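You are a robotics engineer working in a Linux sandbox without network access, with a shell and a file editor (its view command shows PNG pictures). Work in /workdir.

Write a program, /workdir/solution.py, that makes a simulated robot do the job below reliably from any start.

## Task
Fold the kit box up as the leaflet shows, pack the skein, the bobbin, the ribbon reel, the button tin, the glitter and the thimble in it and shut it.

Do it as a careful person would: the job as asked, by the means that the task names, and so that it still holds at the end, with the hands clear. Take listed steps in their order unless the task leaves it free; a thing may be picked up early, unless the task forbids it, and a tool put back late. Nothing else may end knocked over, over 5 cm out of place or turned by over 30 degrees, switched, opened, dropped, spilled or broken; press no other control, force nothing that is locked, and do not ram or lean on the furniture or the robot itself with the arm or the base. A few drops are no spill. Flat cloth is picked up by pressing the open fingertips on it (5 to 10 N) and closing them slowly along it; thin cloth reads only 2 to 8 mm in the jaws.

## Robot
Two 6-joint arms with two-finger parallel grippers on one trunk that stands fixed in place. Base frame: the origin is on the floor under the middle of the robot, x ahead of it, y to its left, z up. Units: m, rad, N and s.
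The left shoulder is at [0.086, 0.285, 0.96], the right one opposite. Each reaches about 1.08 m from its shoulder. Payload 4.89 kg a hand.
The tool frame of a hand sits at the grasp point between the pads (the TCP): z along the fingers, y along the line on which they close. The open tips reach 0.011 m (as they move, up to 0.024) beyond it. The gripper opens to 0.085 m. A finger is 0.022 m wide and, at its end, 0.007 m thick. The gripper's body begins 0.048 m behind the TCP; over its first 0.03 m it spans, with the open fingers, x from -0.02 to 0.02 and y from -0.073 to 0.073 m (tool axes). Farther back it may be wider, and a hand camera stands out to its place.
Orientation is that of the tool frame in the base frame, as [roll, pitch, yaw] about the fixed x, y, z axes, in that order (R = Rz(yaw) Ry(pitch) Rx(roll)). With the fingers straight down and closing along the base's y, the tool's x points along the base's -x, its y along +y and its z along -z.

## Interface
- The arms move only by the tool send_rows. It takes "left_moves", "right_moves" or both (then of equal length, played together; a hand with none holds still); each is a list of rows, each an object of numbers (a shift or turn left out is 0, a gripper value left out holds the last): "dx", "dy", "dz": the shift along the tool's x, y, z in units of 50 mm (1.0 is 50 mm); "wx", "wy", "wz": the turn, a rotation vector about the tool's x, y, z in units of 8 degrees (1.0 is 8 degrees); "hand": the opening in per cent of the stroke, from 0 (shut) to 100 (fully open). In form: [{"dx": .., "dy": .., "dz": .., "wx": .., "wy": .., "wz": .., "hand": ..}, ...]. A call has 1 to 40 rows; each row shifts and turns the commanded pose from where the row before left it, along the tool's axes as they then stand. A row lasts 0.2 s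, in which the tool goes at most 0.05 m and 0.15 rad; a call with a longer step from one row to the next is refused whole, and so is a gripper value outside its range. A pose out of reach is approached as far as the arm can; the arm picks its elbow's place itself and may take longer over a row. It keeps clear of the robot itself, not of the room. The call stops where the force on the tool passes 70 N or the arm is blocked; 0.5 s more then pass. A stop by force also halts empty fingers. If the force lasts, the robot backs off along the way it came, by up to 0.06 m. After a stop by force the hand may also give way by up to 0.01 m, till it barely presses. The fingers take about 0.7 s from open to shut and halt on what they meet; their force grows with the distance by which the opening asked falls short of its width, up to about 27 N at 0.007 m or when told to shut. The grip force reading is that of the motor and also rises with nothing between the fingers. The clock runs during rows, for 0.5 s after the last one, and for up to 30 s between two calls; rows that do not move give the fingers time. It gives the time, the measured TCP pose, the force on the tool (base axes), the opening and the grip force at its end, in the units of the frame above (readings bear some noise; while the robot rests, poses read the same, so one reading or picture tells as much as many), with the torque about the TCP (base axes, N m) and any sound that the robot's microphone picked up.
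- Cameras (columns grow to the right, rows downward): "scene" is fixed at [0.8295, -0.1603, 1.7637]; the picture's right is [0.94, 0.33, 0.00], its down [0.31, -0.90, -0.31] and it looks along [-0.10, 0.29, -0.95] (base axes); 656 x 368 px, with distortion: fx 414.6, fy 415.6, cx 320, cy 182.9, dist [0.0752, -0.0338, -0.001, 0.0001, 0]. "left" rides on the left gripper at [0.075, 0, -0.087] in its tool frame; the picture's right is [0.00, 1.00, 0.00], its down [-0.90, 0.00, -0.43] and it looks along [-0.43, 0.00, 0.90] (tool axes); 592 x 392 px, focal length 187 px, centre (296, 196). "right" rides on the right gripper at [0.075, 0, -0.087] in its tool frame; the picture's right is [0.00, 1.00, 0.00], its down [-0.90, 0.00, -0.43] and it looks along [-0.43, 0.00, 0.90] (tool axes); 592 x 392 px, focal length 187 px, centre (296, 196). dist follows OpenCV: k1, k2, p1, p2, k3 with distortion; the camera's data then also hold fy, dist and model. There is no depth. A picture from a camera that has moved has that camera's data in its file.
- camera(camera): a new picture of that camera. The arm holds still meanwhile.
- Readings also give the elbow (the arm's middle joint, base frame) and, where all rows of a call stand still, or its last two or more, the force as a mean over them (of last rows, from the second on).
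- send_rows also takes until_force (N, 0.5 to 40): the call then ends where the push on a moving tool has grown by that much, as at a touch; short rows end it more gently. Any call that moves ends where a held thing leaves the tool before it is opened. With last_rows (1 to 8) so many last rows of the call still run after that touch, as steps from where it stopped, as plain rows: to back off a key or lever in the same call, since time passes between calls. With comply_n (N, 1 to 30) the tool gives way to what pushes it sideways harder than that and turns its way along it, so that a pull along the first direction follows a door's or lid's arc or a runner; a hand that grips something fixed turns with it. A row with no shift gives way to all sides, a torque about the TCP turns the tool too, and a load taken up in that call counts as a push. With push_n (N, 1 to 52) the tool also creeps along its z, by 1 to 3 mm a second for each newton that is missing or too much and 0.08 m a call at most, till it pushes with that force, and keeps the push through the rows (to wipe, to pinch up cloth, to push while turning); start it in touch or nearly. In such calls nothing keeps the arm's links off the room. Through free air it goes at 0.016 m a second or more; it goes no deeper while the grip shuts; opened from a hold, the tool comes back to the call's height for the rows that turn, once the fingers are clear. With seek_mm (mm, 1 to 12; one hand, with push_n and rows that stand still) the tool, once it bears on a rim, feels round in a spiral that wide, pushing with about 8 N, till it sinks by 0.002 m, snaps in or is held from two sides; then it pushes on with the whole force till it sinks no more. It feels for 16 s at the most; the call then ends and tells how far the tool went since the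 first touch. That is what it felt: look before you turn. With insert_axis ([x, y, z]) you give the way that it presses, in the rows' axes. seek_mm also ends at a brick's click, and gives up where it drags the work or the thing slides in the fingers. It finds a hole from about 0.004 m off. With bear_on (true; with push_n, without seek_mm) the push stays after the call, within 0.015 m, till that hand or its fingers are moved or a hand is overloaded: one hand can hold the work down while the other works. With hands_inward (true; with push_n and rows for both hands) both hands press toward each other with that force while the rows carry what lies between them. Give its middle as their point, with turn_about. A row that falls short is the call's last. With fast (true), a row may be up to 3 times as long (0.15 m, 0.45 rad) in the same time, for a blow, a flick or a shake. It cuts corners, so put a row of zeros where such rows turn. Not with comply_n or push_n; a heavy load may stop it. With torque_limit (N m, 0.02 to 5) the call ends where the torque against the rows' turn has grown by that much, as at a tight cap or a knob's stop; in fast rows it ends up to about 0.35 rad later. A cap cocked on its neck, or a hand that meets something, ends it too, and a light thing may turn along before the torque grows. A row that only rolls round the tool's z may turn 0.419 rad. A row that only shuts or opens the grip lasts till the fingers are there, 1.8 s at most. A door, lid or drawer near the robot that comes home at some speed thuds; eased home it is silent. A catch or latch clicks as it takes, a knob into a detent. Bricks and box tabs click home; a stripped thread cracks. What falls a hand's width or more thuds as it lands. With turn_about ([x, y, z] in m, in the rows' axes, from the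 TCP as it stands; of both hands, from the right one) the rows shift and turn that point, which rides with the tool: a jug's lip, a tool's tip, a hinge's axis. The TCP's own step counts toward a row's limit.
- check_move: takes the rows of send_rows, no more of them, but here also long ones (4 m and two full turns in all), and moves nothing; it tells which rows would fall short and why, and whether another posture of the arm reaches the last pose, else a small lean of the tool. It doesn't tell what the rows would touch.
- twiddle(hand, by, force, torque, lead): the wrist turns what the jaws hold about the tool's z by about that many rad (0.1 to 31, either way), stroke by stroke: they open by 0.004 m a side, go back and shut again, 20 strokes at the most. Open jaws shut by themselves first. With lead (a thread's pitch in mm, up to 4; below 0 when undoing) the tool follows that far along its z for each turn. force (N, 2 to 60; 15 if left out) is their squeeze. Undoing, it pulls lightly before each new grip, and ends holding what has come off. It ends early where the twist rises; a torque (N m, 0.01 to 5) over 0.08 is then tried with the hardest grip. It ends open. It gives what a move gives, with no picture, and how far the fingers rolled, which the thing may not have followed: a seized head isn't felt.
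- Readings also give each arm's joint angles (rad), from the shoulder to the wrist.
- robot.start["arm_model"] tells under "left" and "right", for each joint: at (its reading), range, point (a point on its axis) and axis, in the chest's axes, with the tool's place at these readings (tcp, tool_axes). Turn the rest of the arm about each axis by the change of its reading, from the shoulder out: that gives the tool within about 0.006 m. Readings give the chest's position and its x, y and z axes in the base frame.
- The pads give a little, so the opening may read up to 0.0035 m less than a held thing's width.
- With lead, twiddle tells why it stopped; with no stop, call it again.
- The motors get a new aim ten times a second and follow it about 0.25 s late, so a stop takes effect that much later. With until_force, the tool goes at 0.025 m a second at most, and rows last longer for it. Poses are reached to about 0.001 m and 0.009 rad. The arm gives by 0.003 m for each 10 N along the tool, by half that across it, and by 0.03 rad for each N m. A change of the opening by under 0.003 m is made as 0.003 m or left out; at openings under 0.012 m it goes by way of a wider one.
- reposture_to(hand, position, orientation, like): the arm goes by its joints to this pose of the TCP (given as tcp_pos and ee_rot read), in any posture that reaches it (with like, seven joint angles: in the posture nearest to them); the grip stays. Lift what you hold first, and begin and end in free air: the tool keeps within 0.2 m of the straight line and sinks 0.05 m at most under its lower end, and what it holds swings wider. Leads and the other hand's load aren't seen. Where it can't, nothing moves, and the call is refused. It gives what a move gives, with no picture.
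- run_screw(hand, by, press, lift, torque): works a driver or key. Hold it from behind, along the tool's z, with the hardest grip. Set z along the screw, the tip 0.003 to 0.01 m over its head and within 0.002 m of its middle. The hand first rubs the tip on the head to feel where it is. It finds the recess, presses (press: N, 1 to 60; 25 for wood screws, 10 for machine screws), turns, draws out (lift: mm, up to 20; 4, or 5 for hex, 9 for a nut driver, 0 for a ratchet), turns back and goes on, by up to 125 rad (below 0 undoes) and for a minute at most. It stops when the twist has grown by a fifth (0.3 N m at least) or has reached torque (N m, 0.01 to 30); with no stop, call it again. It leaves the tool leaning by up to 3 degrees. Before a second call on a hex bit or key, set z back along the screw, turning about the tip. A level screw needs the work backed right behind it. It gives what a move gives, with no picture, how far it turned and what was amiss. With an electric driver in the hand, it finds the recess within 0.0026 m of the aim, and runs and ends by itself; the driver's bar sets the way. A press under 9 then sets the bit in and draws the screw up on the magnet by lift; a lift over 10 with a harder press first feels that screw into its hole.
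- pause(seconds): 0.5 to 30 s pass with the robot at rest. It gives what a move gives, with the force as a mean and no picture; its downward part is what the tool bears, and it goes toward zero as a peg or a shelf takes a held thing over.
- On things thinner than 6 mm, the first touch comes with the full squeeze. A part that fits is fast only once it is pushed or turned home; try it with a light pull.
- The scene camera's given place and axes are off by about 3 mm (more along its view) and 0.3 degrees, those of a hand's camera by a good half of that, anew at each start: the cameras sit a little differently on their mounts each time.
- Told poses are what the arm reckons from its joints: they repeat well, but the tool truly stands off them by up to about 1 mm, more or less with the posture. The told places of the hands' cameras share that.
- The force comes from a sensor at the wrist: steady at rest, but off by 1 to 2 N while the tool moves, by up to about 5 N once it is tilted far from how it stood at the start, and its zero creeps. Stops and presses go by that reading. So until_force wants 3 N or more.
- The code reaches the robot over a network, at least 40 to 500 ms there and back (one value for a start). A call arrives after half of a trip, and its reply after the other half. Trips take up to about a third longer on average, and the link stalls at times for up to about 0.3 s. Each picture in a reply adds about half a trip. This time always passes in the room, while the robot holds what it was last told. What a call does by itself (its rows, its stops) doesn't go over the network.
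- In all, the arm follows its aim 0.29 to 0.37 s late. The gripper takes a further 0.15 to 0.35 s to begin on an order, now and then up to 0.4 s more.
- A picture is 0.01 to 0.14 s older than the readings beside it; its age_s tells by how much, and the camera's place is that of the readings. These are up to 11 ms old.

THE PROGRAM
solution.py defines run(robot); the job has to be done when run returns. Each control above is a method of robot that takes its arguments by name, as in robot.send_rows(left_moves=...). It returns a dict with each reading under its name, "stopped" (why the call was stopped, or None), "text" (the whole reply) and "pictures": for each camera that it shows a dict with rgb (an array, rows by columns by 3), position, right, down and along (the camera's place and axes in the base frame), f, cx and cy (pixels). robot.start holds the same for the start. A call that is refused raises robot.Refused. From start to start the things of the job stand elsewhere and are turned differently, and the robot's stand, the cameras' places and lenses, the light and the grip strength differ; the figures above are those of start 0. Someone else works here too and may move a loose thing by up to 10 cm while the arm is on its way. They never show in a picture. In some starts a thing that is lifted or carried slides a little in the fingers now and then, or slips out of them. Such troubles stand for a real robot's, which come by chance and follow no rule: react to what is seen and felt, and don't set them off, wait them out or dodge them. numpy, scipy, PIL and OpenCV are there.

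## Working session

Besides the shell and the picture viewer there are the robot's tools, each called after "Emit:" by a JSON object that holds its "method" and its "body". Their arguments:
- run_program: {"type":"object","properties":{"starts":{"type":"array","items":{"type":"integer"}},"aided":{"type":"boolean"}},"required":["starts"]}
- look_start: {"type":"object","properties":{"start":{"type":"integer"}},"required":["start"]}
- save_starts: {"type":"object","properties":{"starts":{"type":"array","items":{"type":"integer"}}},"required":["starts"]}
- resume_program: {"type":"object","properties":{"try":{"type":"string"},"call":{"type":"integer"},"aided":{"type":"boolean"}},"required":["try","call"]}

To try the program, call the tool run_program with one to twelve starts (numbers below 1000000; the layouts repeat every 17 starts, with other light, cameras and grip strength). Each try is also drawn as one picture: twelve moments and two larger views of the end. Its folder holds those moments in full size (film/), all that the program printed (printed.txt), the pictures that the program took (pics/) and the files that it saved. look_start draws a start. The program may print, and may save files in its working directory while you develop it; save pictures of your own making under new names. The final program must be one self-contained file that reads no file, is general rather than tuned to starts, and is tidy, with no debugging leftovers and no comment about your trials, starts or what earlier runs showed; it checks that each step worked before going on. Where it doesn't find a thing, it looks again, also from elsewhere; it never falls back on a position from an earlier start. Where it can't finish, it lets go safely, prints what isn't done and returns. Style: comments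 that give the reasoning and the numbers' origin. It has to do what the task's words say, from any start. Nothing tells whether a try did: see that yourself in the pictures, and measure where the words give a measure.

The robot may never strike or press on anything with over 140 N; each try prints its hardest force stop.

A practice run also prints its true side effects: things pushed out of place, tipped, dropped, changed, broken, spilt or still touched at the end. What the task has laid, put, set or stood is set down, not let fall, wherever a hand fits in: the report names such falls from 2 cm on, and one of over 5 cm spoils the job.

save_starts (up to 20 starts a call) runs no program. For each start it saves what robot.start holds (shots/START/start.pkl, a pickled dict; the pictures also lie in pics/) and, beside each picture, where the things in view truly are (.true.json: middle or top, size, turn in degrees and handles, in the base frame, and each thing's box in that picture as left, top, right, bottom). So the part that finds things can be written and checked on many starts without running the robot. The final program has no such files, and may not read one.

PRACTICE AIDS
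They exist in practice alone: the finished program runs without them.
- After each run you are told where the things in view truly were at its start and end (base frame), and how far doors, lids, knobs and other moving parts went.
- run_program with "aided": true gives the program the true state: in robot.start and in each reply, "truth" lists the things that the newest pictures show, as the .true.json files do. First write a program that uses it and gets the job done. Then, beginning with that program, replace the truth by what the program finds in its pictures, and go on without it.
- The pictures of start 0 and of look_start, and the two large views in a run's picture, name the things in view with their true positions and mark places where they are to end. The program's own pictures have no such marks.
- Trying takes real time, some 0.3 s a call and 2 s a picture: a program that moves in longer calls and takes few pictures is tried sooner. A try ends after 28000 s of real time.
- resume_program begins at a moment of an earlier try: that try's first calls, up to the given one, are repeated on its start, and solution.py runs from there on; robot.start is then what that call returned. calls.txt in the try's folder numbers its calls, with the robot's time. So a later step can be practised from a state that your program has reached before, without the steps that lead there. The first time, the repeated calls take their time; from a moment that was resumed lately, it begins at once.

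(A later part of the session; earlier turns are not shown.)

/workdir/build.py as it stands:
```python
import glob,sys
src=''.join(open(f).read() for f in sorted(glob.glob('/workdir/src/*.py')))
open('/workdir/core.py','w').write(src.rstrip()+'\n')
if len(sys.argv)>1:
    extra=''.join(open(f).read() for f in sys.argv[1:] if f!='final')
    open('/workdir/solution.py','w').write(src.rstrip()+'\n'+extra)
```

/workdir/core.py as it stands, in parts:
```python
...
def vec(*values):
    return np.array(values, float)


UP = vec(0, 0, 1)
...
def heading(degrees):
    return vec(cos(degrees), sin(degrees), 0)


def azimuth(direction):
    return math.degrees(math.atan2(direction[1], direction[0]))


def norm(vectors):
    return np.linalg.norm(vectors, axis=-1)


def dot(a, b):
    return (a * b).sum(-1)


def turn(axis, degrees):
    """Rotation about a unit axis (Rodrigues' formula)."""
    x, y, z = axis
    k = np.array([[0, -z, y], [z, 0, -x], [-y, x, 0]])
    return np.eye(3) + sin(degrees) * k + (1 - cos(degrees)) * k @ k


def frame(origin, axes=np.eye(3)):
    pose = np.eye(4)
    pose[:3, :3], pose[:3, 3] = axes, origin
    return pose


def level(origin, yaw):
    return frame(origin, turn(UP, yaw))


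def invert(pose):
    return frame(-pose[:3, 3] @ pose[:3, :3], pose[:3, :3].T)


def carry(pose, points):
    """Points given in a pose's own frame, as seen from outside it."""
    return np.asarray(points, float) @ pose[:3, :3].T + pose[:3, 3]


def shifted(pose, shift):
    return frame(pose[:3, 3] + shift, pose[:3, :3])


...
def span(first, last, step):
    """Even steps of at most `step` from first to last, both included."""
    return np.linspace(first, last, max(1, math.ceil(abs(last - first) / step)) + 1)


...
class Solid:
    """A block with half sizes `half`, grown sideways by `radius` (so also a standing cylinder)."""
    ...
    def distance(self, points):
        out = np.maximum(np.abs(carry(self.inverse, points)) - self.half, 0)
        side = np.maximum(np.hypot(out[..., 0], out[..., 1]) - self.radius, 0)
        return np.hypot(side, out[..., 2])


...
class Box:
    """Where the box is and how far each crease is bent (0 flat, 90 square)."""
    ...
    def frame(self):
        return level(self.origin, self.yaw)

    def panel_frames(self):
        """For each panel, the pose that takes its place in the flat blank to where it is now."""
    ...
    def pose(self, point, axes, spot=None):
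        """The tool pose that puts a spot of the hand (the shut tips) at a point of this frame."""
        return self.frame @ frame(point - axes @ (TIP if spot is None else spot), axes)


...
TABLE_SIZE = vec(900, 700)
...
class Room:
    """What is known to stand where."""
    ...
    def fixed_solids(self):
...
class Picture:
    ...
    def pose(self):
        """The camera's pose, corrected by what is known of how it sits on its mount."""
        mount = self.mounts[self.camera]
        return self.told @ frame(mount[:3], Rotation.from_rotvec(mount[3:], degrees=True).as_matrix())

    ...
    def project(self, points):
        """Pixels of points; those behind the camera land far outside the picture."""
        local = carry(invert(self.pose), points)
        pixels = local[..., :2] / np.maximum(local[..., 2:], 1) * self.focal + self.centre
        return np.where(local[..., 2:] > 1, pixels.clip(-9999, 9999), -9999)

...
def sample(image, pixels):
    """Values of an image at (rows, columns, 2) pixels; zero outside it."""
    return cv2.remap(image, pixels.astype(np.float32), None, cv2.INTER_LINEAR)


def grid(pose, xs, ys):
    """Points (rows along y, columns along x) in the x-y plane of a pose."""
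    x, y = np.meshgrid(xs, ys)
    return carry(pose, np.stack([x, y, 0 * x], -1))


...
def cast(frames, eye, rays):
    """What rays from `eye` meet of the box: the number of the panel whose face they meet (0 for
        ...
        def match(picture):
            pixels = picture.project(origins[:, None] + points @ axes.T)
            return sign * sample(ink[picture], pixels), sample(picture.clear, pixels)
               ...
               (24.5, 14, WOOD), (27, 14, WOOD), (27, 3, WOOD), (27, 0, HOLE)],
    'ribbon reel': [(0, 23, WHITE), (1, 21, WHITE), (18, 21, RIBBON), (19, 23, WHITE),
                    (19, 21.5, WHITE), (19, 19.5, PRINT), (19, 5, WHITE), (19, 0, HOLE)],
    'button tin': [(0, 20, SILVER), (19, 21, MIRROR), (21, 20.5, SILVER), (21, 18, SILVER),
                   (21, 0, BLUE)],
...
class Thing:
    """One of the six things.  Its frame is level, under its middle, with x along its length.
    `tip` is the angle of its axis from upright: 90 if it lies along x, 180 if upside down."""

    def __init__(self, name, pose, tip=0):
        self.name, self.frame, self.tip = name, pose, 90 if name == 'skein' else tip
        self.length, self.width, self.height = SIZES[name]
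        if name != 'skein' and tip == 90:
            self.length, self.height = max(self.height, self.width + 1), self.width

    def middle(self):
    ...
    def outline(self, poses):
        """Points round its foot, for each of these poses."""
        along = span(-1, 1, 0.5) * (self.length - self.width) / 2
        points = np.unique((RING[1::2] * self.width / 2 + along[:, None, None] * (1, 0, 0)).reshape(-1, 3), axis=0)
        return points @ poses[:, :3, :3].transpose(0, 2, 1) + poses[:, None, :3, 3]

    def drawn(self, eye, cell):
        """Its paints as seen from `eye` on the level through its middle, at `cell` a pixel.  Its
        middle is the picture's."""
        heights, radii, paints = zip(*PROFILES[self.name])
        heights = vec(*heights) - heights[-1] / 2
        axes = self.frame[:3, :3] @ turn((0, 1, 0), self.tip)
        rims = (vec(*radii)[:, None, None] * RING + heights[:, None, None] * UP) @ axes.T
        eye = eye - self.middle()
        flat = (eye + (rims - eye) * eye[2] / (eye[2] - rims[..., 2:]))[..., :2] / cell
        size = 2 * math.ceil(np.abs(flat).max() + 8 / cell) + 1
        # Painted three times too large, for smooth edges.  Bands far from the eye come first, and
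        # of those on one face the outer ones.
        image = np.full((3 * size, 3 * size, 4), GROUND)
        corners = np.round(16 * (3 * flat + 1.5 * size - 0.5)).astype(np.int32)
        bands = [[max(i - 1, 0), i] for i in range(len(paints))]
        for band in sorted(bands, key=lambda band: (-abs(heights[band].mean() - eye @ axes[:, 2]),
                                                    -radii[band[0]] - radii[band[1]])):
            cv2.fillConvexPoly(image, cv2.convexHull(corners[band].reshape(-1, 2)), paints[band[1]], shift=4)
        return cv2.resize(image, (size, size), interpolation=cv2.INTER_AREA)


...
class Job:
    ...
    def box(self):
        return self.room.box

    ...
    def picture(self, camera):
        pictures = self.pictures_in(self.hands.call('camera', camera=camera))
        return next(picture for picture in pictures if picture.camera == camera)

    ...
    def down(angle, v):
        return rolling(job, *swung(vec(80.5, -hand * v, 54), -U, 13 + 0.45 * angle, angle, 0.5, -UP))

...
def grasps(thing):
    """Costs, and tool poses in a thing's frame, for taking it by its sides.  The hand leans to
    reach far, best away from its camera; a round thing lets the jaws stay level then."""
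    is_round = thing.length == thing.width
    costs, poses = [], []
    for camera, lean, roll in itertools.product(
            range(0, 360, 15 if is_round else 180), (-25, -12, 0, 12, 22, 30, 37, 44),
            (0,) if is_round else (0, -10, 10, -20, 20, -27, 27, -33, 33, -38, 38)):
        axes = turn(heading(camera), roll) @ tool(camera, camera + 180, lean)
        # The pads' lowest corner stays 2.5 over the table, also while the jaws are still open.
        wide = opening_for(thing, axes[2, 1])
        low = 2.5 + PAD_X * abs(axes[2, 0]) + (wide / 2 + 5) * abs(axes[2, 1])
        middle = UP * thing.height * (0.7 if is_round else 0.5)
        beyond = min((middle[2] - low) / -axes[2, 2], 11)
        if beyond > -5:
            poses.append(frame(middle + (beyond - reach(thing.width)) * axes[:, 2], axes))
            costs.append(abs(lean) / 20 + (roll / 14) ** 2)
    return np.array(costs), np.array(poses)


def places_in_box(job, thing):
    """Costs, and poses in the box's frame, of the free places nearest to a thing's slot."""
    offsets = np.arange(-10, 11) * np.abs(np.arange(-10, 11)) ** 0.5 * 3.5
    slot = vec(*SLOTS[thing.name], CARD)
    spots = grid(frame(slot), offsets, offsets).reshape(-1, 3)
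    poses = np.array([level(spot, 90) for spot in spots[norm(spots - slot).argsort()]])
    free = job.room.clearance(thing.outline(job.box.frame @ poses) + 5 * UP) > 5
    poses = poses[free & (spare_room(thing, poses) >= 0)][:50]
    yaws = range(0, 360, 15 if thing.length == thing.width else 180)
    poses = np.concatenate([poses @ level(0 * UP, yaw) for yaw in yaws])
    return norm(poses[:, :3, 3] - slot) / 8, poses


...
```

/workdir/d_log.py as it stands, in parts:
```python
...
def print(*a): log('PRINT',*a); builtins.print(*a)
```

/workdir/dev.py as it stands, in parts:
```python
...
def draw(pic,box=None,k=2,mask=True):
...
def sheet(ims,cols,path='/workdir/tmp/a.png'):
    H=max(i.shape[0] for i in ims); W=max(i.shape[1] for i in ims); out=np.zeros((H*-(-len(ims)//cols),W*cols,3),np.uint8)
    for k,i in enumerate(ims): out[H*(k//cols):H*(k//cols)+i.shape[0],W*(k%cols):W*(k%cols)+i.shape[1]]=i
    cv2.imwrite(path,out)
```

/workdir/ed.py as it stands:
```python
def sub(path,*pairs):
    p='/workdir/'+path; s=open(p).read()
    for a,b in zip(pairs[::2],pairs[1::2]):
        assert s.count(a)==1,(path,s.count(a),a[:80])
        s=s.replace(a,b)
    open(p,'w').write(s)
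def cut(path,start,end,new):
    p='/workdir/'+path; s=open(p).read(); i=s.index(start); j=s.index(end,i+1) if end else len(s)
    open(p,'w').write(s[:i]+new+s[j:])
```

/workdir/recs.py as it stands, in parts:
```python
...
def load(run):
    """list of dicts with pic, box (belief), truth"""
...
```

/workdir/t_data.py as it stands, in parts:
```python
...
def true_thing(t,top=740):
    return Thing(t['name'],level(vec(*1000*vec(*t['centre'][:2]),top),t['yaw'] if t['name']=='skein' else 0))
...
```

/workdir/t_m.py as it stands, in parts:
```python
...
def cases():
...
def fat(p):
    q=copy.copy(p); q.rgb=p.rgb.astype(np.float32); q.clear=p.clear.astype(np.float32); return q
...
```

```bash
cd /workdir && export OMP_NUM_THREADS=1 OPENBLAS_NUM_THREADS=1 && cat > src/g_things.py <<'E'
# ---------------------------------------------------------------------------------------------
# The six things
# ---------------------------------------------------------------------------------------------

# Length, width and height of each, in the order of packing; all but the skein stand on end.
SIZES = {'skein': (81, 35, 32), 'bobbin': (28, 28, 27), 'ribbon reel': (46, 46, 19),
         'button tin': (42, 42, 21), 'glitter': (32, 32, 24), 'thimble': (20, 20, 22)}

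# Paints, read off close pictures: red, green and blue in per cent of the table's brightness, and
# the share of the ground's colour that a shiny face mirrors.
GROUND, MIRROR, STEEL = (0, 0, 0, 1), (0, 0, 0, 0.75), (80, 81, 86, 0)
WHITE, WOOL, BAND = (133, 133, 137, 0), (126, 130, 140, 0), (43, 62, 53, 0)
WOOD, THREAD, HOLE = (107, 89, 67, 0), (10, 35, 15, 0), (50, 45, 40, 0)
RIBBON, PRINT, BLUE, GOLD = (50, 17, 17, 0), (125, 105, 108, 0), (45, 54, 88, 0), (93, 76, 38, 0)

# Each thing is round about one axis.  Its profile lists rims on that axis: how far along it, the
# radius, and the paint of the band that leads there.
PROFILES = {
    'skein': [(0, 3, WOOL), (3, 8, WOOL), (11, 14, WOOL), (25, 17, WOOL), (56, 17, BAND),
              (70, 14, WOOL), (78, 8, WOOL), (81, 3, WOOL)],
    'bobbin': [(0, 3, HOLE), (0, 14, WOOD), (2.5, 14, WOOD), (2.5, 12, WOOD), (24.5, 12, THREAD),
               (24.5, 14, WOOD), (27, 14, WOOD), (27, 2.5, WOOD), (27, 0, HOLE)],
    'ribbon reel': [(0, 23, WHITE), (1, 21, WHITE), (18, 21, RIBBON), (19, 23, WHITE),
                    (19, 21.5, WHITE), (19, 19.5, PRINT), (19, 5, WHITE), (19, 0, HOLE)],
    'button tin': [(0, 20, STEEL), (19, 21, MIRROR), (21, 20, STEEL), (21, 18, WHITE), (21, 0, BLUE)],
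    'glitter': [(0, 15.5, GOLD), (24, 16, GOLD), (24, 13.5, GOLD), (24, 0, WHITE)],
    'thimble': [(0, 9.5, MIRROR), (17, 7, MIRROR), (21, 5, STEEL), (22, 3, STEEL), (22, 0, WHITE)]}
RING = np.array([heading(angle) for angle in range(0, 360, 15)])


class Thing:
    """One of the six things.  Its frame is level, under its middle, with x along its length.
    `tip` is the angle of its axis from upright: 90 if it lies along x, 180 if upside down."""

    def __init__(self, name, pose, tip=0):
        self.name, self.frame, self.tip = name, pose, 90 if name == 'skein' else tip
        self.length, self.width, self.height = SIZES[name]
        if name != 'skein' and tip == 90:
            self.length, self.height = max(self.height, self.width), self.width

    def middle(self):
        return self.frame[:3, 3] + UP * self.height / 2

    def solid(self):
        return Solid(shifted(self.frame, UP * self.height / 2),
                     ((self.length - self.width) / 2, 0, self.height / 2), self.width / 2)

    def moved(self, pose):
        thing = copy.copy(self)
        thing.frame = pose
        return thing

    def outline(self, poses):
        """Points round its foot, for each of these poses."""
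        along = span(-1, 1, 0.5)[:, None, None] * vec((self.length - self.width) / 2, 0, 0)
        points = np.unique((along + RING[1::2] * self.width / 2).reshape(-1, 3), axis=0)
        return points @ poses[:, :3, :3].transpose(0, 2, 1) + poses[:, None, :3, 3]

    def drawn(self, eye, cell):
        """Its paints as seen from `eye` on the level through its middle, at `cell` a pixel.  Its
        middle is the picture's."""
        heights, radii, paints = zip(*PROFILES[self.name])
        heights = vec(*heights) - heights[-1] / 2
        axes = self.frame[:3, :3] @ turn((0, 1, 0), self.tip)
        rims = (vec(*radii)[:, None, None] * RING + heights[:, None, None] * UP) @ axes.T
        eye = eye - self.middle()
        flat = (eye + (rims - eye) * eye[2] / (eye[2] - rims[..., 2:]))[..., :2] / cell
        size = 2 * math.ceil(np.abs(flat).max() + 7 / cell) + 1
        # Painted three times too large, for smooth edges.  Bands far from the eye come first, and
        # of those on one face the outer ones.
        image = np.full((3 * size, 3 * size, 4), GROUND, np.float32)
        corners = np.round(16 * (3 * flat + 1.5 * size - 0.5)).astype(np.int32)
        bands = [[max(i - 1, 0), i] for i in range(len(paints))]
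        bands.sort(key=lambda band: (-abs(heights[band].mean() - eye @ axes[:, 2]), -max(radii[i] for i in band)))
        for band in bands:
            cv2.fillConvexPoly(image, cv2.convexHull(corners[band].reshape(-1, 2)), paints[band[1]], shift=4)
        return cv2.resize(image, (size, size), interpolation=cv2.INTER_AREA)


import os
LUM=float(os.environ.get('LUM',0.4)); NOISE=float(os.environ.get('FL',2)); VEIL=float(os.environ.get('VL',0.5))
# Brightness counts less than colour, as the arms' shadows change it.
TONE = np.float32(np.eye(3) - (1 - LUM) / 3)


def likeness(thing, picture, box, shifts):
    """How well a picture shows a thing if it is shifted along x (columns) and y (rows), and how
    much that counts.

    The thing's drawing, in any light and on a ground of any colour, is fitted to the picture.  The
    likeness is the share that this explains of what bare ground would leave unexplained.
    """
    eye, middle, cell = picture.pose[:3, 3], thing.middle(), shifts[1] - shifts[0]
    pixel = norm(eye - middle) / picture.focal[0]
    # Views that are coarser than 3.5 a pixel or flatter than 30 degrees tell too little.
    if pixel > 3.5 or eye[2] - middle[2] < max(0.5 * norm(eye - middle), 60):
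        return 0, 0
    paints = thing.drawn(eye, cell)
    half = len(paints) // 2
    offsets = shifts[0] + cell * np.arange(-half, len(shifts) + half)
    points = grid(frame(middle), offsets, offsets)
    pixels = picture.project(points)
    clear = sample(picture.clear, pixels) > 0.9
    if clear.any() and norm(middle - box.origin) < 450:
        rays = points[1::3, 1::3] - eye
        depths = cast(box.panel_frames(), eye, rays.reshape(-1, 3))[1].reshape(rays.shape[:2])
        clear &= cv2.resize(np.float32(depths > 1), clear.shape) > 0.9
    if not clear.any():
        return 0, 0
    view = sample(picture.rgb, pixels)
    view[~clear] = np.median(view[clear], axis=0)
    view = cv2.GaussianBlur(view @ TONE, (0, 0), 1 / cell)
    # The thing and 5 of ground round it are compared.
    window = cell * cv2.distanceTransform(np.uint8(paints[..., 3] > 0.9), cv2.DIST_L2, 3) <= 5
    paints = cv2.GaussianBlur(paints, (0, 0), math.hypot(1, 0.8 * pixel) / cell)[window].T
    patches, seen = (np.lib.stride_tricks.sliding_window_view(image, window.shape, (0, 1))[..., window]
                     for image in (view, clear))
    patches = patches.reshape(len(shifts) ** 2, -1)
    energy = dot(patches, patches)

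    def unexplained(ground, *own):
        parts = [*np.eye(3)[..., None] * ground, *np.argwhere(window).T - half, *own]
        basis, scales = np.linalg.qr(np.column_stack([np.broadcast_to(part, paints[:3].shape).ravel() for part in parts]))
        fit = patches @ np.float32(basis * np.sign(scales.diagonal()))
        fit[:, 5:] = fit[:, 5:].clip(0)     # light is never negative
        return energy - dot(fit, fit)

    bare = unexplained(1)
    # Glare and overexposure make the paints paler.
    left = np.minimum(*(unexplained(paints[3], TONE @ (paints[:3] + glare * (1 - paints[3]))) for glare in (0, 200 * VEIL)))
    score = ((bare - left) / (bare + patches.shape[1] * NOISE ** 2)).clip(0).reshape(len(shifts), -1)
    weight = np.interp(seen.mean(-1), (0.65, 0.9), (0, 1)) * min(1, (1.7 / pixel) ** 2)
    return score, weight


E
sed -i 's/is_round = thing.length == thing.width/is_round = thing.tip != 90/; s/15 if thing.length == thing.width else 180/180 if thing.tip == 90 else 15/' src/l_pack.py
python build.py && cat > t_m2.py <<'E'
from t_m import *
from core import likeness
C=pickle.load(open('tmp/cases.pkl','rb'))
res={n:[] for n in SIZES}; conf={(a,b):[] for a in SIZES for b in SIZES}; t0=time.time()
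for k,(run,i,p,truth,th,el,px,b) in enumerate(C):
    pic=fat(p); off=np.arange(-25,26)*2.; th=Thing(th.name,th.frame)
    s,w=likeness(th,pic,b,off); 
    if np.ndim(s)==0 or w[25,25]<0.9*min(1,(1.7/px)**2): continue
    s=s*w/w.max()
    X,Y=np.meshgrid(off,off); near=np.hypot(X,Y)<10
    j=np.argmax(np.where(near,s,-1)); 
    away=np.ones_like(near)
    for n,t in truth.items():
        if n in SIZES: away&=true_thing(t).solid().distance(th.middle()*(1,1,0)+np.stack([X,Y,0*X+745],-1))>8
    inbox=norm(th.frame[:2,3]-b.origin[:2])<100
    res[th.name].append((s.flat[j],np.hypot(X.flat[j],Y.flat[j]),np.where(away,s,0).max(),px,el,inbox,k))
    for n in SIZES:
        if n!=th.name:
            o=Thing(n,th.frame); s,w=likeness(o,pic,b,off[18:-18]); conf[th.name,n].append(np.max(s*(w>0)))
print(time.time()-t0)
for n,r in res.items():
    r=np.array(r)
    for ib in (0,1):
        q=r[r[:,5]==ib]
        if len(q): print(f'{n:12}',ib,len(q),'score',np.percentile(q[:,0],[0,10,50,90]),'err',np.percentile(q[:,1],[50,90,100]),'false',np.percentile(q[:,2],[50,90,100]),'worst',q[q[:,0].argsort()[:3],6].astype(int))
for a in SIZES: print(f'{a:12}',[f'{np.median(conf[a,b]):.2f}/{np.max(conf[a,b]):.2f}' if a!=b else '---' for b in SIZES])
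pickle.dump(res,open('tmp/res.pkl','wb'))
E
(LUM=0.6 VL=0.5 FL=2 python t_m2.py > tmp/o1 &  LUM=0.4 VL=0.5 FL=1.5 python t_m2.py > tmp/o2; wait); cat tmp/o1 tmp/o2
```

```text
15.203826427459717
skein        0 35 score [0.68 0.75 0.84 0.86] err [2.   2.83 2.83] false [0.27 0.41 0.47] worst [429 440  12]
skein        1 32 score [0.74 0.76 0.81 0.87] err [2.   3.88 6.32] false [0.07 0.22 0.3 ] worst [142 127 101]
bobbin       0 52 score [0.42 0.74 0.85 0.91] err [2.   2.83 4.47] false [0.  0.1 0.2] worst [113 405 318]
bobbin       1 23 score [0.43 0.6  0.81 0.87] err [2.83 4.47 4.47] false [0.   0.08 0.16] worst [ 62 248 143]
ribbon reel  0 54 score [0.59 0.66 0.79 0.86] err [2.   2.83 4.47] false [0.   0.08 0.29] worst [175 437 416]
ribbon reel  1 14 score [0.83 0.84 0.87 0.91] err [2.   2.58 4.  ] false [0.   0.04 0.05] worst [ 51  75 231]
button tin   0 59 score [0.11 0.36 0.6  0.67] err [2.   2.83 5.66] false [0.   0.25 0.43] worst [136  93 356]
button tin   1 15 score [0.41 0.49 0.64 0.77] err [2.   2.83 4.  ] false [0.   0.05 0.07] worst [250  64  44]
glitter      0 66 score [0.23 0.7  0.8  0.85] err [2.   2.83 4.47] false [0.   0.07 0.2 ] worst [125 149 120]
glitter      1 12 score [0.73 0.76 0.81 0.92] err [2.   2.83 4.  ] false [0.   0.12 0.18] worst [251  65 290]
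thimble      0 61 score [0.15 0.52 0.6  0.65] err [4.   6.32 8.25] false [0.2  0.45 0.53] worst [ 30 233 410]
thimble      1 6 score [0.48 0.56 0.64 0.71] err [2.   4.47 4.47] false [0.01 0.09 0.09] worst [161  60  78]
skein        ['---', '0.17/0.47', '0.24/0.60', '0.32/0.70', '0.25/0.56', '0.31/0.49']
bobbin       ['0.05/0.43', '---', '0.05/0.24', '0.00/0.31', '0.30/0.60', '0.30/0.49']
ribbon reel  ['0.00/0.07', '0.13/0.25', '---', '0.19/0.58', '0.19/0.36', '0.32/0.44']
button tin   ['0.27/0.49', '0.00/0.27', '0.02/0.66', '---', '0.00/0.51', '0.15/0.63']
glitter      ['0.00/0.09', '0.23/0.86', '0.17/0.43', '0.00/0.46', '---', '0.27/0.45']
thimble      ['0.00/0.36', '0.00/0.19', '0.00/0.34', '0.00/0.23', '0.00/0.15', '---']
15.90326189994812
skein        0 35 score [0.67 0.75 0.84 0.86] err [2.   2.83 2.83] false [0.21 0.36 0.45] worst [429 440  12]
skein        1 32 score [0.74 0.75 0.82 0.86] err [2.   3.88 4.47] false [0.   0.12 0.16] worst [142 101 127]
bobbin       0 52 score [0.49 0.78 0.86 0.91] err [2.   2.83 4.47] false [0.   0.05 0.16] worst [113 318 405]
bobbin       1 23 score [0.41 0.57 0.82 0.85] err [2.   4.47 4.47] false [0.   0.09 0.18] worst [ 62 248 143]
ribbon reel  0 54 score [0.53 0.62 0.77 0.85] err [2.   2.83 4.47] false [0.   0.04 0.19] worst [437 175 273]
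ribbon reel  1 14 score [0.81 0.81 0.85 0.9 ] err [2.   2.58 4.  ] false [0.   0.02 0.02] worst [231  63  75]
button tin   0 59 score [0.2  0.42 0.63 0.69] err [2.   2.83 4.47] false [0.   0.19 0.35] worst [136 356  93]
button tin   1 15 score [0.51 0.58 0.7  0.79] err [2.   2.83 4.  ] false [0.   0.   0.01] worst [250  64  44]
glitter      0 66 score [0.26 0.68 0.8  0.86] err [2.   2.83 4.47] false [0.   0.05 0.2 ] worst [125 197  99]
glitter      1 12 score [0.71 0.74 0.8  0.91] err [2.   3.88 4.47] false [0.   0.06 0.07] worst [251  65  59]
thimble      0 61 score [0.16 0.49 0.58 0.63] err [4.   6.32 8.25] false [0.16 0.4  0.49] worst [ 30 233 322]
thimble      1 6 score [0.54 0.55 0.65 0.72] err [2.41 5.06 5.66] false [0.   0.01 0.02] worst [161  78  72]
skein        ['---', '0.08/0.30', '0.21/0.56', '0.26/0.66', '0.14/0.42', '0.24/0.43']
bobbin       ['0.00/0.31', '---', '0.00/0.09', '0.00/0.12', '0.04/0.37', '0.22/0.42']
ribbon reel  ['0.00/0.01', '0.00/0.21', '---', '0.00/0.50', '0.14/0.31', '0.30/0.41']
button tin   ['0.12/0.37', '0.00/0.05', '0.00/0.66', '---', '0.00/0.37', '0.11/0.47']
glitter      ['0.00/0.00', '0.04/0.82', '0.10/0.39', '0.00/0.37', '---', '0.24/0.38']
thimble      ['0.00/0.30', '0.00/0.00', '0.00/0.30', '0.00/0.06', '0.00/0.00', '---']
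```

```bash
cd /workdir && export OMP_NUM_THREADS=1 OPENBLAS_NUM_THREADS=1 && cat > t_m4.py <<'E'
from t_m import *
from core import likeness
C=[c for c in pickle.load(open('tmp/cases.pkl','rb')) if c[4].name=='thimble']
C.sort(key=lambda c:-c[5]); ims=[]
for run,i,p,truth,th,el,px,b in C:
    if px>1.7: continue
    pic=fat(p); th=Thing(th.name,th.frame); off=np.arange(-10,11)*1.
    s,w=likeness(th,pic,b,off)
    if np.ndim(s)==0: continue
    j=np.unravel_index(s.argmax(),s.shape); d=vec(off[j[1]],off[j[0]],0)
    az=azimuth(th.middle()-pic.pose[:3,3]); o=np.arange(-60,60)*0.4
    v=sample(pic.rgb,pic.project(grid(level(th.middle(),az),o,o))); v=v*170/np.median(v)
    im=np.clip(v,0,255).astype(np.uint8)[:,:,::-1].copy(); im[59:61,59:61]=(255,0,255); q=(d@turn(UP,az))[:2]/0.4+60
    cv2.circle(im,tuple(q.astype(int).tolist()),2,(0,255,0),-1)
    cv2.putText(im,f'{el:.0f} {s.max():.2f} p{px:.1f}',(2,12),0,0.42,(0,255,255),1); ims.append(im)
    if len(ims)%12==11:
        t=Thing('thimble',frame(vec(0,0,0))); e=(pic.pose[:3,3]-th.frame[:3,3])@turn(UP,az); P=t.drawn(e,0.4); P=(P[...,:3]*1.7+P[...,3:]*170)
        P=cv2.getRectSubPix(P.astype(np.float32),(120,120),(len(P)/2-0.5,)*2); ims.append(np.clip(P,0,255).astype(np.uint8)[:,:,::-1])
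sheet(ims,12)
E
python t_m4.py
```

```text
(no output)
```

View /workdir/tmp/a.png

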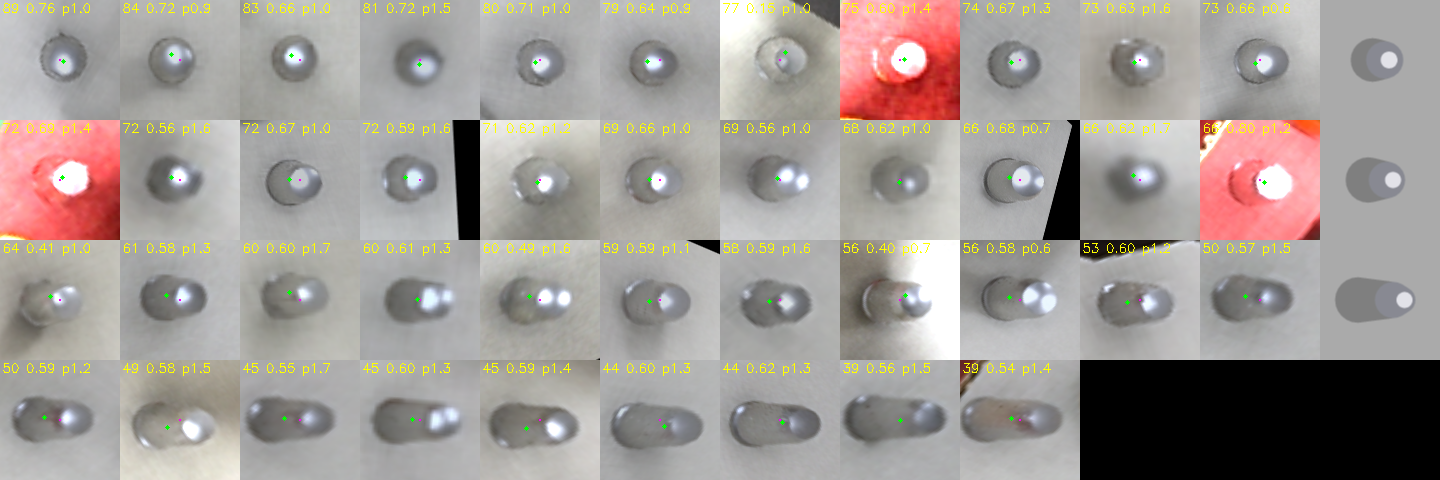

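```bash
cd /workdir && export OMP_NUM_THREADS=1 OPENBLAS_NUM_THREADS=1 && cat > e.py <<'E'
from ed import *
sub('src/g_things.py',"(21, 5, STEEL), (22, 3, STEEL), (22, 0, WHITE)]}","(21, 5, STEEL), (22, 0, STEEL), (15, 3.5, WHITE)]}",
"heights[-1] / 2","max(heights) / 2","-abs(heights[band].mean() - eye @ axes[:, 2])","-abs(heights[band] - eye @ axes[:, 2]).min()")
E
python e.py; python build.py; (LUM=0.3 VL=0.5 FL=1.2 python t_m2.py > tmp/o1 &  LUM=0.4 VL=0.5 FL=1.5 python t_m2.py > tmp/o2; wait); cat tmp/o1 tmp/o2
```

```text
16.914376497268677
skein        0 35 score [0.66 0.74 0.83 0.87] err [2.   2.83 2.83] false [0.17 0.34 0.43] worst [429 440  12]
skein        1 32 score [0.73 0.76 0.82 0.86] err [2.   4.   4.47] false [0.   0.03 0.08] worst [142 101  25]
bobbin       0 52 score [0.56 0.79 0.87 0.91] err [2.   2.83 4.47] false [0.   0.02 0.12] worst [113 318 405]
bobbin       1 23 score [0.39 0.56 0.8  0.85] err [2.   4.47 4.47] false [0.   0.1  0.24] worst [ 62 143 248]
ribbon reel  0 54 score [0.45 0.56 0.73 0.84] err [2.   2.83 4.47] false [0.   0.03 0.16] worst [437  17 175]
ribbon reel  1 14 score [0.77 0.77 0.82 0.89] err [2.   2.58 4.  ] false [0. 0. 0.] worst [231  63  75]
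button tin   0 59 score [0.3  0.46 0.64 0.71] err [2.   2.83 4.47] false [0.   0.13 0.32] worst [136 356 438]
button tin   1 15 score [0.57 0.63 0.72 0.82] err [2.   3.53 4.  ] false [0. 0. 0.] worst [250 148  64]
glitter      0 66 score [0.35 0.69 0.81 0.87] err [2.   2.83 4.47] false [0.   0.04 0.25] worst [125 197  97]
glitter      1 12 score [0.69 0.73 0.8  0.89] err [2.   4.42 5.66] false [0.   0.   0.03] worst [251  65  59]
thimble      0 61 score [0.11 0.51 0.65 0.75] err [2.   4.   8.94] false [0.13 0.29 0.41] worst [ 30 233 277]
thimble      1 6 score [0.54 0.59 0.75 0.83] err [2.41 5.99 6.32] false [0. 0. 0.] worst [ 78 161  72]
skein        ['---', '0.01/0.12', '0.18/0.53', '0.21/0.62', '0.07/0.30', '0.19/0.34']
bobbin       ['0.00/0.20', '---', '0.00/0.00', '0.00/0.00', '0.00/0.20', '0.14/0.36']
ribbon reel  ['0.00/0.00', '0.00/0.17', '---', '0.00/0.41', '0.08/0.26', '0.25/0.34']
button tin   ['0.03/0.25', '0.00/0.02', '0.00/0.65', '---', '0.00/0.26', '0.09/0.32']
glitter      ['0.00/0.00', '0.00/0.78', '0.06/0.35', '0.00/0.28', '---', '0.25/0.35']
thimble      ['0.00/0.25', '0.00/0.00', '0.00/0.26', '0.00/0.00', '0.00/0.00', '---']
15.941844940185547
skein        0 35 score [0.67 0.75 0.84 0.87] err [2.   2.83 2.83] false [0.21 0.36 0.45] worst [429 440  12]
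skein        1 32 score [0.74 0.75 0.82 0.86] err [2.   4.   4.47] false [0.   0.12 0.16] worst [142 101 127]
bobbin       0 52 score [0.49 0.78 0.86 0.91] err [2.   2.83 4.47] false [0.   0.05 0.16] worst [113 318 405]
bobbin       1 23 score [0.41 0.57 0.82 0.85] err [2.   4.47 4.47] false [0.   0.09 0.18] worst [ 62 248 143]
ribbon reel  0 54 score [0.53 0.62 0.77 0.85] err [2.   2.83 4.47] false [0.   0.04 0.19] worst [437 175 273]
ribbon reel  1 14 score [0.81 0.81 0.85 0.9 ] err [2.   2.58 4.  ] false [0.   0.02 0.02] worst [231  63  75]
button tin   0 59 score [0.2  0.42 0.63 0.69] err [2.   2.83 4.47] false [0.   0.19 0.35] worst [136 356  93]
button tin   1 15 score [0.51 0.58 0.7  0.79] err [2.   2.83 4.  ] false [0.   0.   0.01] worst [250  64  44]
glitter      0 66 score [0.26 0.68 0.8  0.86] err [2.   2.83 4.47] false [0.   0.05 0.2 ] worst [125 197  99]
glitter      1 12 score [0.71 0.74 0.8  0.91] err [2.   3.88 4.47] false [0.   0.06 0.07] worst [251  65  59]
thimble      0 61 score [0.15 0.52 0.67 0.76] err [2.   4.   8.94] false [0.16 0.34 0.45] worst [ 30 233 277]
thimble      1 6 score [0.61 0.62 0.77 0.84] err [2.41 5.99 6.32] false [0.   0.01 0.01] worst [ 78 161  72]
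skein        ['---', '0.08/0.30', '0.21/0.56', '0.26/0.66', '0.14/0.42', '0.23/0.42']
bobbin       ['0.00/0.31', '---', '0.00/0.09', '0.00/0.12', '0.04/0.37', '0.21/0.42']
ribbon reel  ['0.00/0.01', '0.00/0.21', '---', '0.00/0.50', '0.14/0.31', '0.27/0.37']
button tin   ['0.12/0.36', '0.00/0.05', '0.00/0.66', '---', '0.00/0.37', '0.11/0.46']
glitter      ['0.00/0.00', '0.04/0.82', '0.10/0.39', '0.00/0.37', '---', '0.27/0.39']
thimble      ['0.00/0.30', '0.00/0.00', '0.00/0.30', '0.00/0.06', '0.00/0.00', '---']
```

```bash
cd /workdir && export OMP_NUM_THREADS=1 OPENBLAS_NUM_THREADS=1 && cat > e.py <<'E'
from ed import *
cut('src/g_things.py','import os\n','def likeness','''# Brightness counts for 0.3 only against colour, as the arms' shadows change it.
TONE = np.float32(np.eye(3) - 0.7 / 3)


''')
cut('src/g_things.py','    def unexplained',None,'''    def unexplained(ground, *own):
        parts = [*np.eye(3)[..., None] * ground, *np.argwhere(window).T - half, *own]
        basis, scales = np.linalg.qr(np.reshape(np.broadcast_arrays(*parts), (len(parts), -1)).T)
        fit = patches @ np.float32(basis * np.sign(scales.diagonal()))
        fit[:, 5:] = fit[:, 5:].clip(0)     # light is never negative
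        return energy - dot(fit, fit)

    bare = unexplained(1)
    # Glare and overexposure make the paints paler.
    left = np.minimum(*(unexplained(paints[3], TONE @ (paints[:3] + glare * (1 - paints[3])))
                        for glare in (0, 100)))
    share = (bare - left) / (bare + 1.5 * patches.shape[1])     # 1.5 is the square of the grain
    return (share.clip(0).reshape(len(shifts), -1),
            np.interp(seen.mean(-1), (0.65, 0.9), (0, 1)) * min(1, (1.7 / pixel) ** 2))


# A thing, its mean likeness there, and how many good views of that place the mean is worth.
Match = collections.namedtuple('Match', 'thing likeness views')


def best_match(room, guesses, pictures, shifts):
    """The best Match among guesses at one thing, each shifted over a grid."""
    solids = room.fixed_solids() + [thing.solid() for name, thing in room.things.items()
                                    if name != guesses[0].name]
    best = Match(guesses[0], -1, 0)
    for guess in guesses:
        points = grid(frame(guess.middle()), shifts, shifts)
        on_table = carry(invert(room.table), points)[..., :2]
        free = ((np.abs(on_table - TABLE_SIZE / 2) < TABLE_SIZE / 2 + 15).all(-1)
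                & np.all([solid.distance(points) > guess.width / 2 - 6 for solid in solids], axis=0))
        pairs = [likeness(guess, picture, room.box, shifts) for picture in pictures if free.any()]
        views = free * sum(weight for _, weight in pairs)
        means = free * sum(share * weight for share, weight in pairs) / np.maximum(views, 1)
        if means.max() > best.likeness:
            at = np.unravel_index(means.argmax(), means.shape)
            best = Match(guess.moved(shifted(guess.frame, points[at] - guess.middle())), means[at], views[at])
    return best


def match_near(room, thing, pictures):
    """The best Match within 8 of where a thing is taken to be."""
    turns = span(-15, 15, 3) if thing.tip == 90 else [0]
    return best_match(room, [thing.moved(thing.frame @ level(0 * UP, angle)) for angle in turns],
                      pictures, span(-8, 8, 1))


def match_far(room, name, pictures, middle, far, tips):
    """The best Match within `far` of the frame `middle`.  A thing is drawn anew for each square of
    100, as it is seen from another angle there."""
    offsets = np.arange(50 - far, far, 100)
    spots, matches = grid(middle, offsets, offsets).reshape(-1, 3), []
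    for tip in tips:
        turns = range(0, 180, 20) if name == 'skein' else range(0, 360, 30) if tip == 90 else [0]
        guesses = [Thing(name, level(spot, azimuth(middle[:3, 0]) + angle), tip)
                   for spot in spots for angle in turns]
        matches.append(match_near(room, best_match(room, guesses, pictures, span(-50, 50, 2.5)).thing, pictures))
    # A tipped thing is taken for one only if that fits clearly better.
    return max(matches, key=lambda match: match.likeness + 0.1 * (match.thing.tip == 0))


''')
E
python e.py; python build.py; cat > t_m5.py <<'E'
from t_data import *
import sys
rooms={}
for run in sys.argv[1:]:
    R=load(run)[:10]; room=Room(); e=R[-1]; 
    st=pickle.load(open(glob.glob(f'runs/{run}*')[0]+'/states.pkl','rb')); st=st.get('items') or st['survey']
    room.__dict__.update(st['room']); o,y,a=st['room']['box']; room.box=Box(o,y); room.things={}
    R=[e for e in R if e['n']<=st['n']]; pics=[e['pic'] for e in R]; T={}
    for p in pics: p.mounts=st['job']['mounts']
    for e in R: T.update(e['truth'])
    out=[]; t0=time.time()
    for n in SIZES:
        m=match_far(room,n,pics,room.table@frame(vec(500,350,0)),400,[0]); t=true_thing(T[n])
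        sec=None
        room.things['x']=t
        sec=match_far(room,n,pics,room.table@frame(vec(650,250,0)),250,[0]); del room.things['x']
        room.things[n]=m.thing
        out.append(f"{n[:4]} {m.likeness:.2f}/{m.views:.1f} e{norm(m.thing.frame[:2,3]-t.frame[:2,3]):.0f}"+(f" {(azimuth(m.thing.frame[:3,0])-T[n]['yaw']+90)%180-90:.0f}d" if n=='skein' else '')+f" 2nd {sec.likeness:.2f}")
    print(run,len(pics),f'{time.time()-t0:.0f}s',' | '.join(out),flush=True)
E
(python t_m5.py 044_start0 044_start4 044_start9 044_start13 > tmp/o1 2>&1 & python t_m5.py 045_start1 045_start7 045_start8 045_start16 > tmp/o2 2>&1; wait); cat tmp/o1 tmp/o2
```

```text
044_start0 9 98s skei 0.87/1.4 e2 -0d 2nd 0.26 | bobb 0.87/5.8 e1 2nd 0.03 | ribb 0.69/2.6 e2 2nd 0.08 | butt 0.61/3.1 e2 2nd 0.05 | glit 0.77/4.8 e1 2nd 0.13 | thim 0.71/2.9 e2 2nd 0.22
044_start4 9 106s skei 0.87/3.0 e1 -1d 2nd 0.29 | bobb 0.85/3.0 e1 2nd 0.15 | ribb 0.71/2.5 e3 2nd 0.23 | butt 0.55/4.4 e1 2nd 0.14 | glit 0.79/5.5 e1 2nd 0.13 | thim 0.66/2.8 e1 2nd 0.27
044_start9 9 108s skei 0.82/3.7 e0 -0d 2nd 0.27 | bobb 0.77/5.1 e1 2nd 0.20 | ribb 0.66/5.9 e1 2nd 0.08 | butt 0.60/5.3 e1 2nd 0.13 | glit 0.72/2.2 e2 2nd 0.12 | thim 0.66/1.6 e2 2nd 0.25
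044_start13 9 87s skei 0.85/1.8 e1 1d 2nd 0.21 | bobb 0.89/3.1 e0 2nd 0.07 | ribb 0.72/4.9 e1 2nd 0.19 | butt 0.22/1.9 e281 2nd 0.15 | glit 0.81/4.3 e1 2nd 0.12 | thim 0.71/2.7 e1 2nd 0.17
045_start1 9 99s skei 0.86/2.1 e3 -0d 2nd 0.30 | bobb 0.90/1.7 e2 2nd 0.17 | ribb 0.71/4.8 e1 2nd 0.09 | butt 0.60/4.9 e2 2nd 0.13 | glit 0.77/5.2 e2 2nd 0.16 | thim 0.62/6.6 e2 2nd 0.20
045_start7 10 109s skei 0.85/4.5 e1 1d 2nd 0.31 | bobb 0.89/3.9 e2 2nd 0.09 | ribb 0.69/1.8 e2 2nd 0.15 | butt 0.68/5.3 e0 2nd 0.21 | glit 0.75/2.6 e1 2nd 0.17 | thim 0.69/1.7 e2 2nd 0.24
045_start8 9 106s skei 0.85/2.0 e1 0d 2nd 0.38 | bobb 0.78/4.9 e1 2nd 0.15 | ribb 0.75/4.1 e1 2nd 0.12 | butt 0.62/3.0 e1 2nd 0.19 | glit 0.76/5.3 e1 2nd 0.12 | thim 0.68/5.2 e1 2nd 0.22
045_start16 9 87s skei 0.86/2.4 e0 0d 2nd 0.31 | bobb 0.85/4.5 e1 2nd 0.19 | ribb 0.72/2.1 e1 2nd 0.15 | butt 0.67/5.2 e1 2nd 0.21 | glit 0.82/4.4 e1 2nd 0.10 | thim 0.68/5.6 e0 2nd 0.20
```

```bash
cd /workdir && export OMP_NUM_THREADS=1 OPENBLAS_NUM_THREADS=1 && cat > t_x.py <<'E'
from t_data import *
run='044_start13'
R=load(run)[:10]; room=Room()
st=pickle.load(open(glob.glob(f'runs/{run}*')[0]+'/states.pkl','rb')); st=st.get('items')
room.__dict__.update(st['room']); o,y,a=st['room']['box']; room.box=Box(o,y); room.things={}
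T={}
for e in R: T.update(e['truth'])
t=true_thing(T['button tin']); print(carry(invert(room.table),t.middle()),[s.distance(t.middle()) for s in room.fixed_solids()],carry(invert(room.leaflet),t.middle()))
for e in R[:9]:
    s,w=likeness(t,e['pic'],room.box,span(-8,8,1)); print(np.max(s),np.max(w))
sheet([draw(e['pic'],k=1,mask=False) for e in R[3:9]],3)
E
python t_x.py
```

```text
[699.94 139.66  10.6 ] [np.float64(677.0), np.float64(220.05857960967955), np.float64(580.3367809825613), np.float64(282.37452729546965), np.float64(404.28080361734095)] [ 183.06 -289.28   10.6 ]
0.0 0.0
0.6705427 0.5271384598645994
0 0
0.0 0.0
0.774705 0.4830834977961594
0.6929032 0.8950607058901118
0.6538117 0.7774637640813732
0.54903364 1.0
0.0 0.0
```

View /workdir/tmp/a.png

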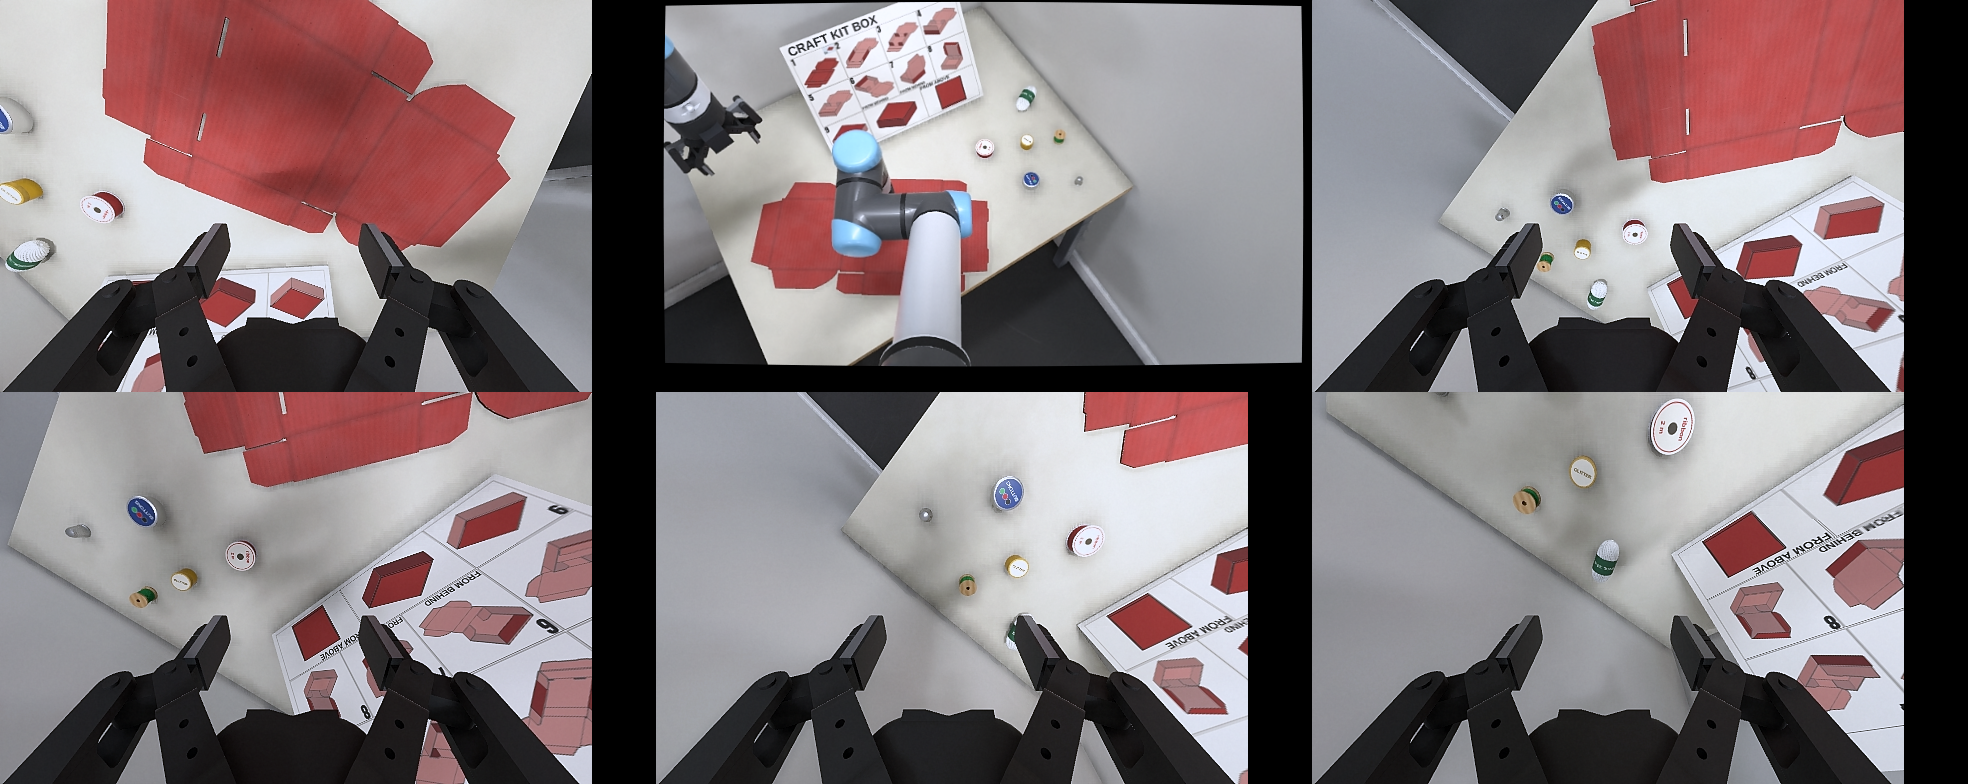

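```bash
cd /workdir && export OMP_NUM_THREADS=1 OPENBLAS_NUM_THREADS=1 && cat > e.py <<'E'
from ed import *
cut('src/g_things.py','def match_far',None,'''def match_far(room, name, pictures, middle, far, tips):
    """The best Match within `far` of `middle`.  A thing is drawn anew for each square of 100, as it
    is seen from another angle there."""
    offsets = np.arange(50 - far, far, 100)
    spots, matches = grid(frame(vec(*middle[:2], room.top)), offsets, offsets).reshape(-1, 3), []
    for tip in [90] if name == 'skein' else tips:
        turns = [0] if tip != 90 else range(0, 180, 20) if name == 'skein' else range(0, 360, 30)
        guesses = [Thing(name, level(spot, angle), tip) for spot in spots for angle in turns]
        rough = best_match(room, guesses, pictures, span(-50, 50, 3.2))
        matches.append(match_near(room, rough.thing, pictures))
    # A thing is taken to be tipped only if that fits clearly better.
    return max(matches, key=lambda match: match.likeness + 0.1 * (match.thing.tip == 0))


''')
E
python e.py; python build.py; sed -i 's/room.table@frame(vec(500,350,0)),400/carry(room.table,(450,350,0)),550/; s/room.table@frame(vec(650,250,0)),250/t.middle(),150/' t_m5.py
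(python t_m5.py 044_start0 044_start4 044_start9 044_start13 > tmp/o1 2>&1 & python t_m5.py 045_start1 045_start7 045_start8 045_start16 > tmp/o2 2>&1; wait); cat tmp/o1 tmp/o2
```

```text
044_start0 9 37s skei 0.87/1.4 e1 0d 2nd 0.00 | bobb 0.86/5.8 e0 2nd 0.03 | ribb 0.69/2.6 e2 2nd 0.18 | butt 0.62/3.1 e2 2nd 0.06 | glit 0.77/4.8 e2 2nd 0.14 | thim 0.72/2.9 e2 2nd 0.22
044_start4 9 35s skei 0.86/3.5 e0 -1d 2nd 0.10 | bobb 0.85/3.0 e1 2nd 0.12 | ribb 0.72/2.5 e2 2nd 0.11 | butt 0.55/4.4 e1 2nd 0.11 | glit 0.79/5.5 e1 2nd 0.06 | thim 0.67/2.8 e1 2nd 0.16
044_start9 9 36s skei 0.82/3.7 e1 0d 2nd 0.13 | bobb 0.77/5.1 e1 2nd 0.03 | ribb 0.66/5.8 e2 2nd 0.21 | butt 0.61/5.3 e1 2nd 0.21 | glit 0.72/2.1 e2 2nd 0.06 | thim 0.66/1.6 e2 2nd 0.19
044_start13 9 34s skei 0.85/1.8 e1 0d 2nd 0.07 | bobb 0.89/3.1 e1 2nd 0.02 | ribb 0.72/4.9 e1 2nd 0.09 | butt 0.63/3.7 e0 2nd 0.06 | glit 0.82/4.3 e1 2nd 0.12 | thim 0.71/2.7 e0 2nd 0.18
045_start1 9 36s skei 0.86/2.1 e3 0d 2nd 0.10 | bobb 0.91/1.7 e2 2nd 0.17 | ribb 0.71/4.8 e1 2nd 0.24 | butt 0.60/4.9 e2 2nd 0.05 | glit 0.77/5.2 e2 2nd 0.07 | thim 0.62/6.6 e2 2nd 0.15
045_start7 10 37s skei 0.85/4.5 e1 0d 2nd 0.24 | bobb 0.88/3.9 e2 2nd 0.03 | ribb 0.70/1.8 e1 2nd 0.17 | butt 0.68/5.4 e1 2nd 0.08 | glit 0.74/2.6 e2 2nd 0.17 | thim 0.68/1.7 e1 2nd 0.29
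045_start8 9 32s skei 0.85/2.0 e2 0d 2nd 0.30 | bobb 0.78/4.8 e0 2nd 0.01 | ribb 0.75/4.1 e2 2nd 0.26 | butt 0.61/2.9 e1 2nd 0.00 | glit 0.76/5.3 e1 2nd 0.05 | thim 0.68/5.2 e2 2nd 0.17
045_start16 9 33s skei 0.86/2.4 e1 0d 2nd 0.22 | bobb 0.85/4.4 e1 2nd 0.05 | ribb 0.71/2.1 e2 2nd 0.17 | butt 0.67/5.2 e1 2nd 0.11 | glit 0.82/4.4 e1 2nd 0.11 | thim 0.68/5.6 e1 2nd 0.22
```

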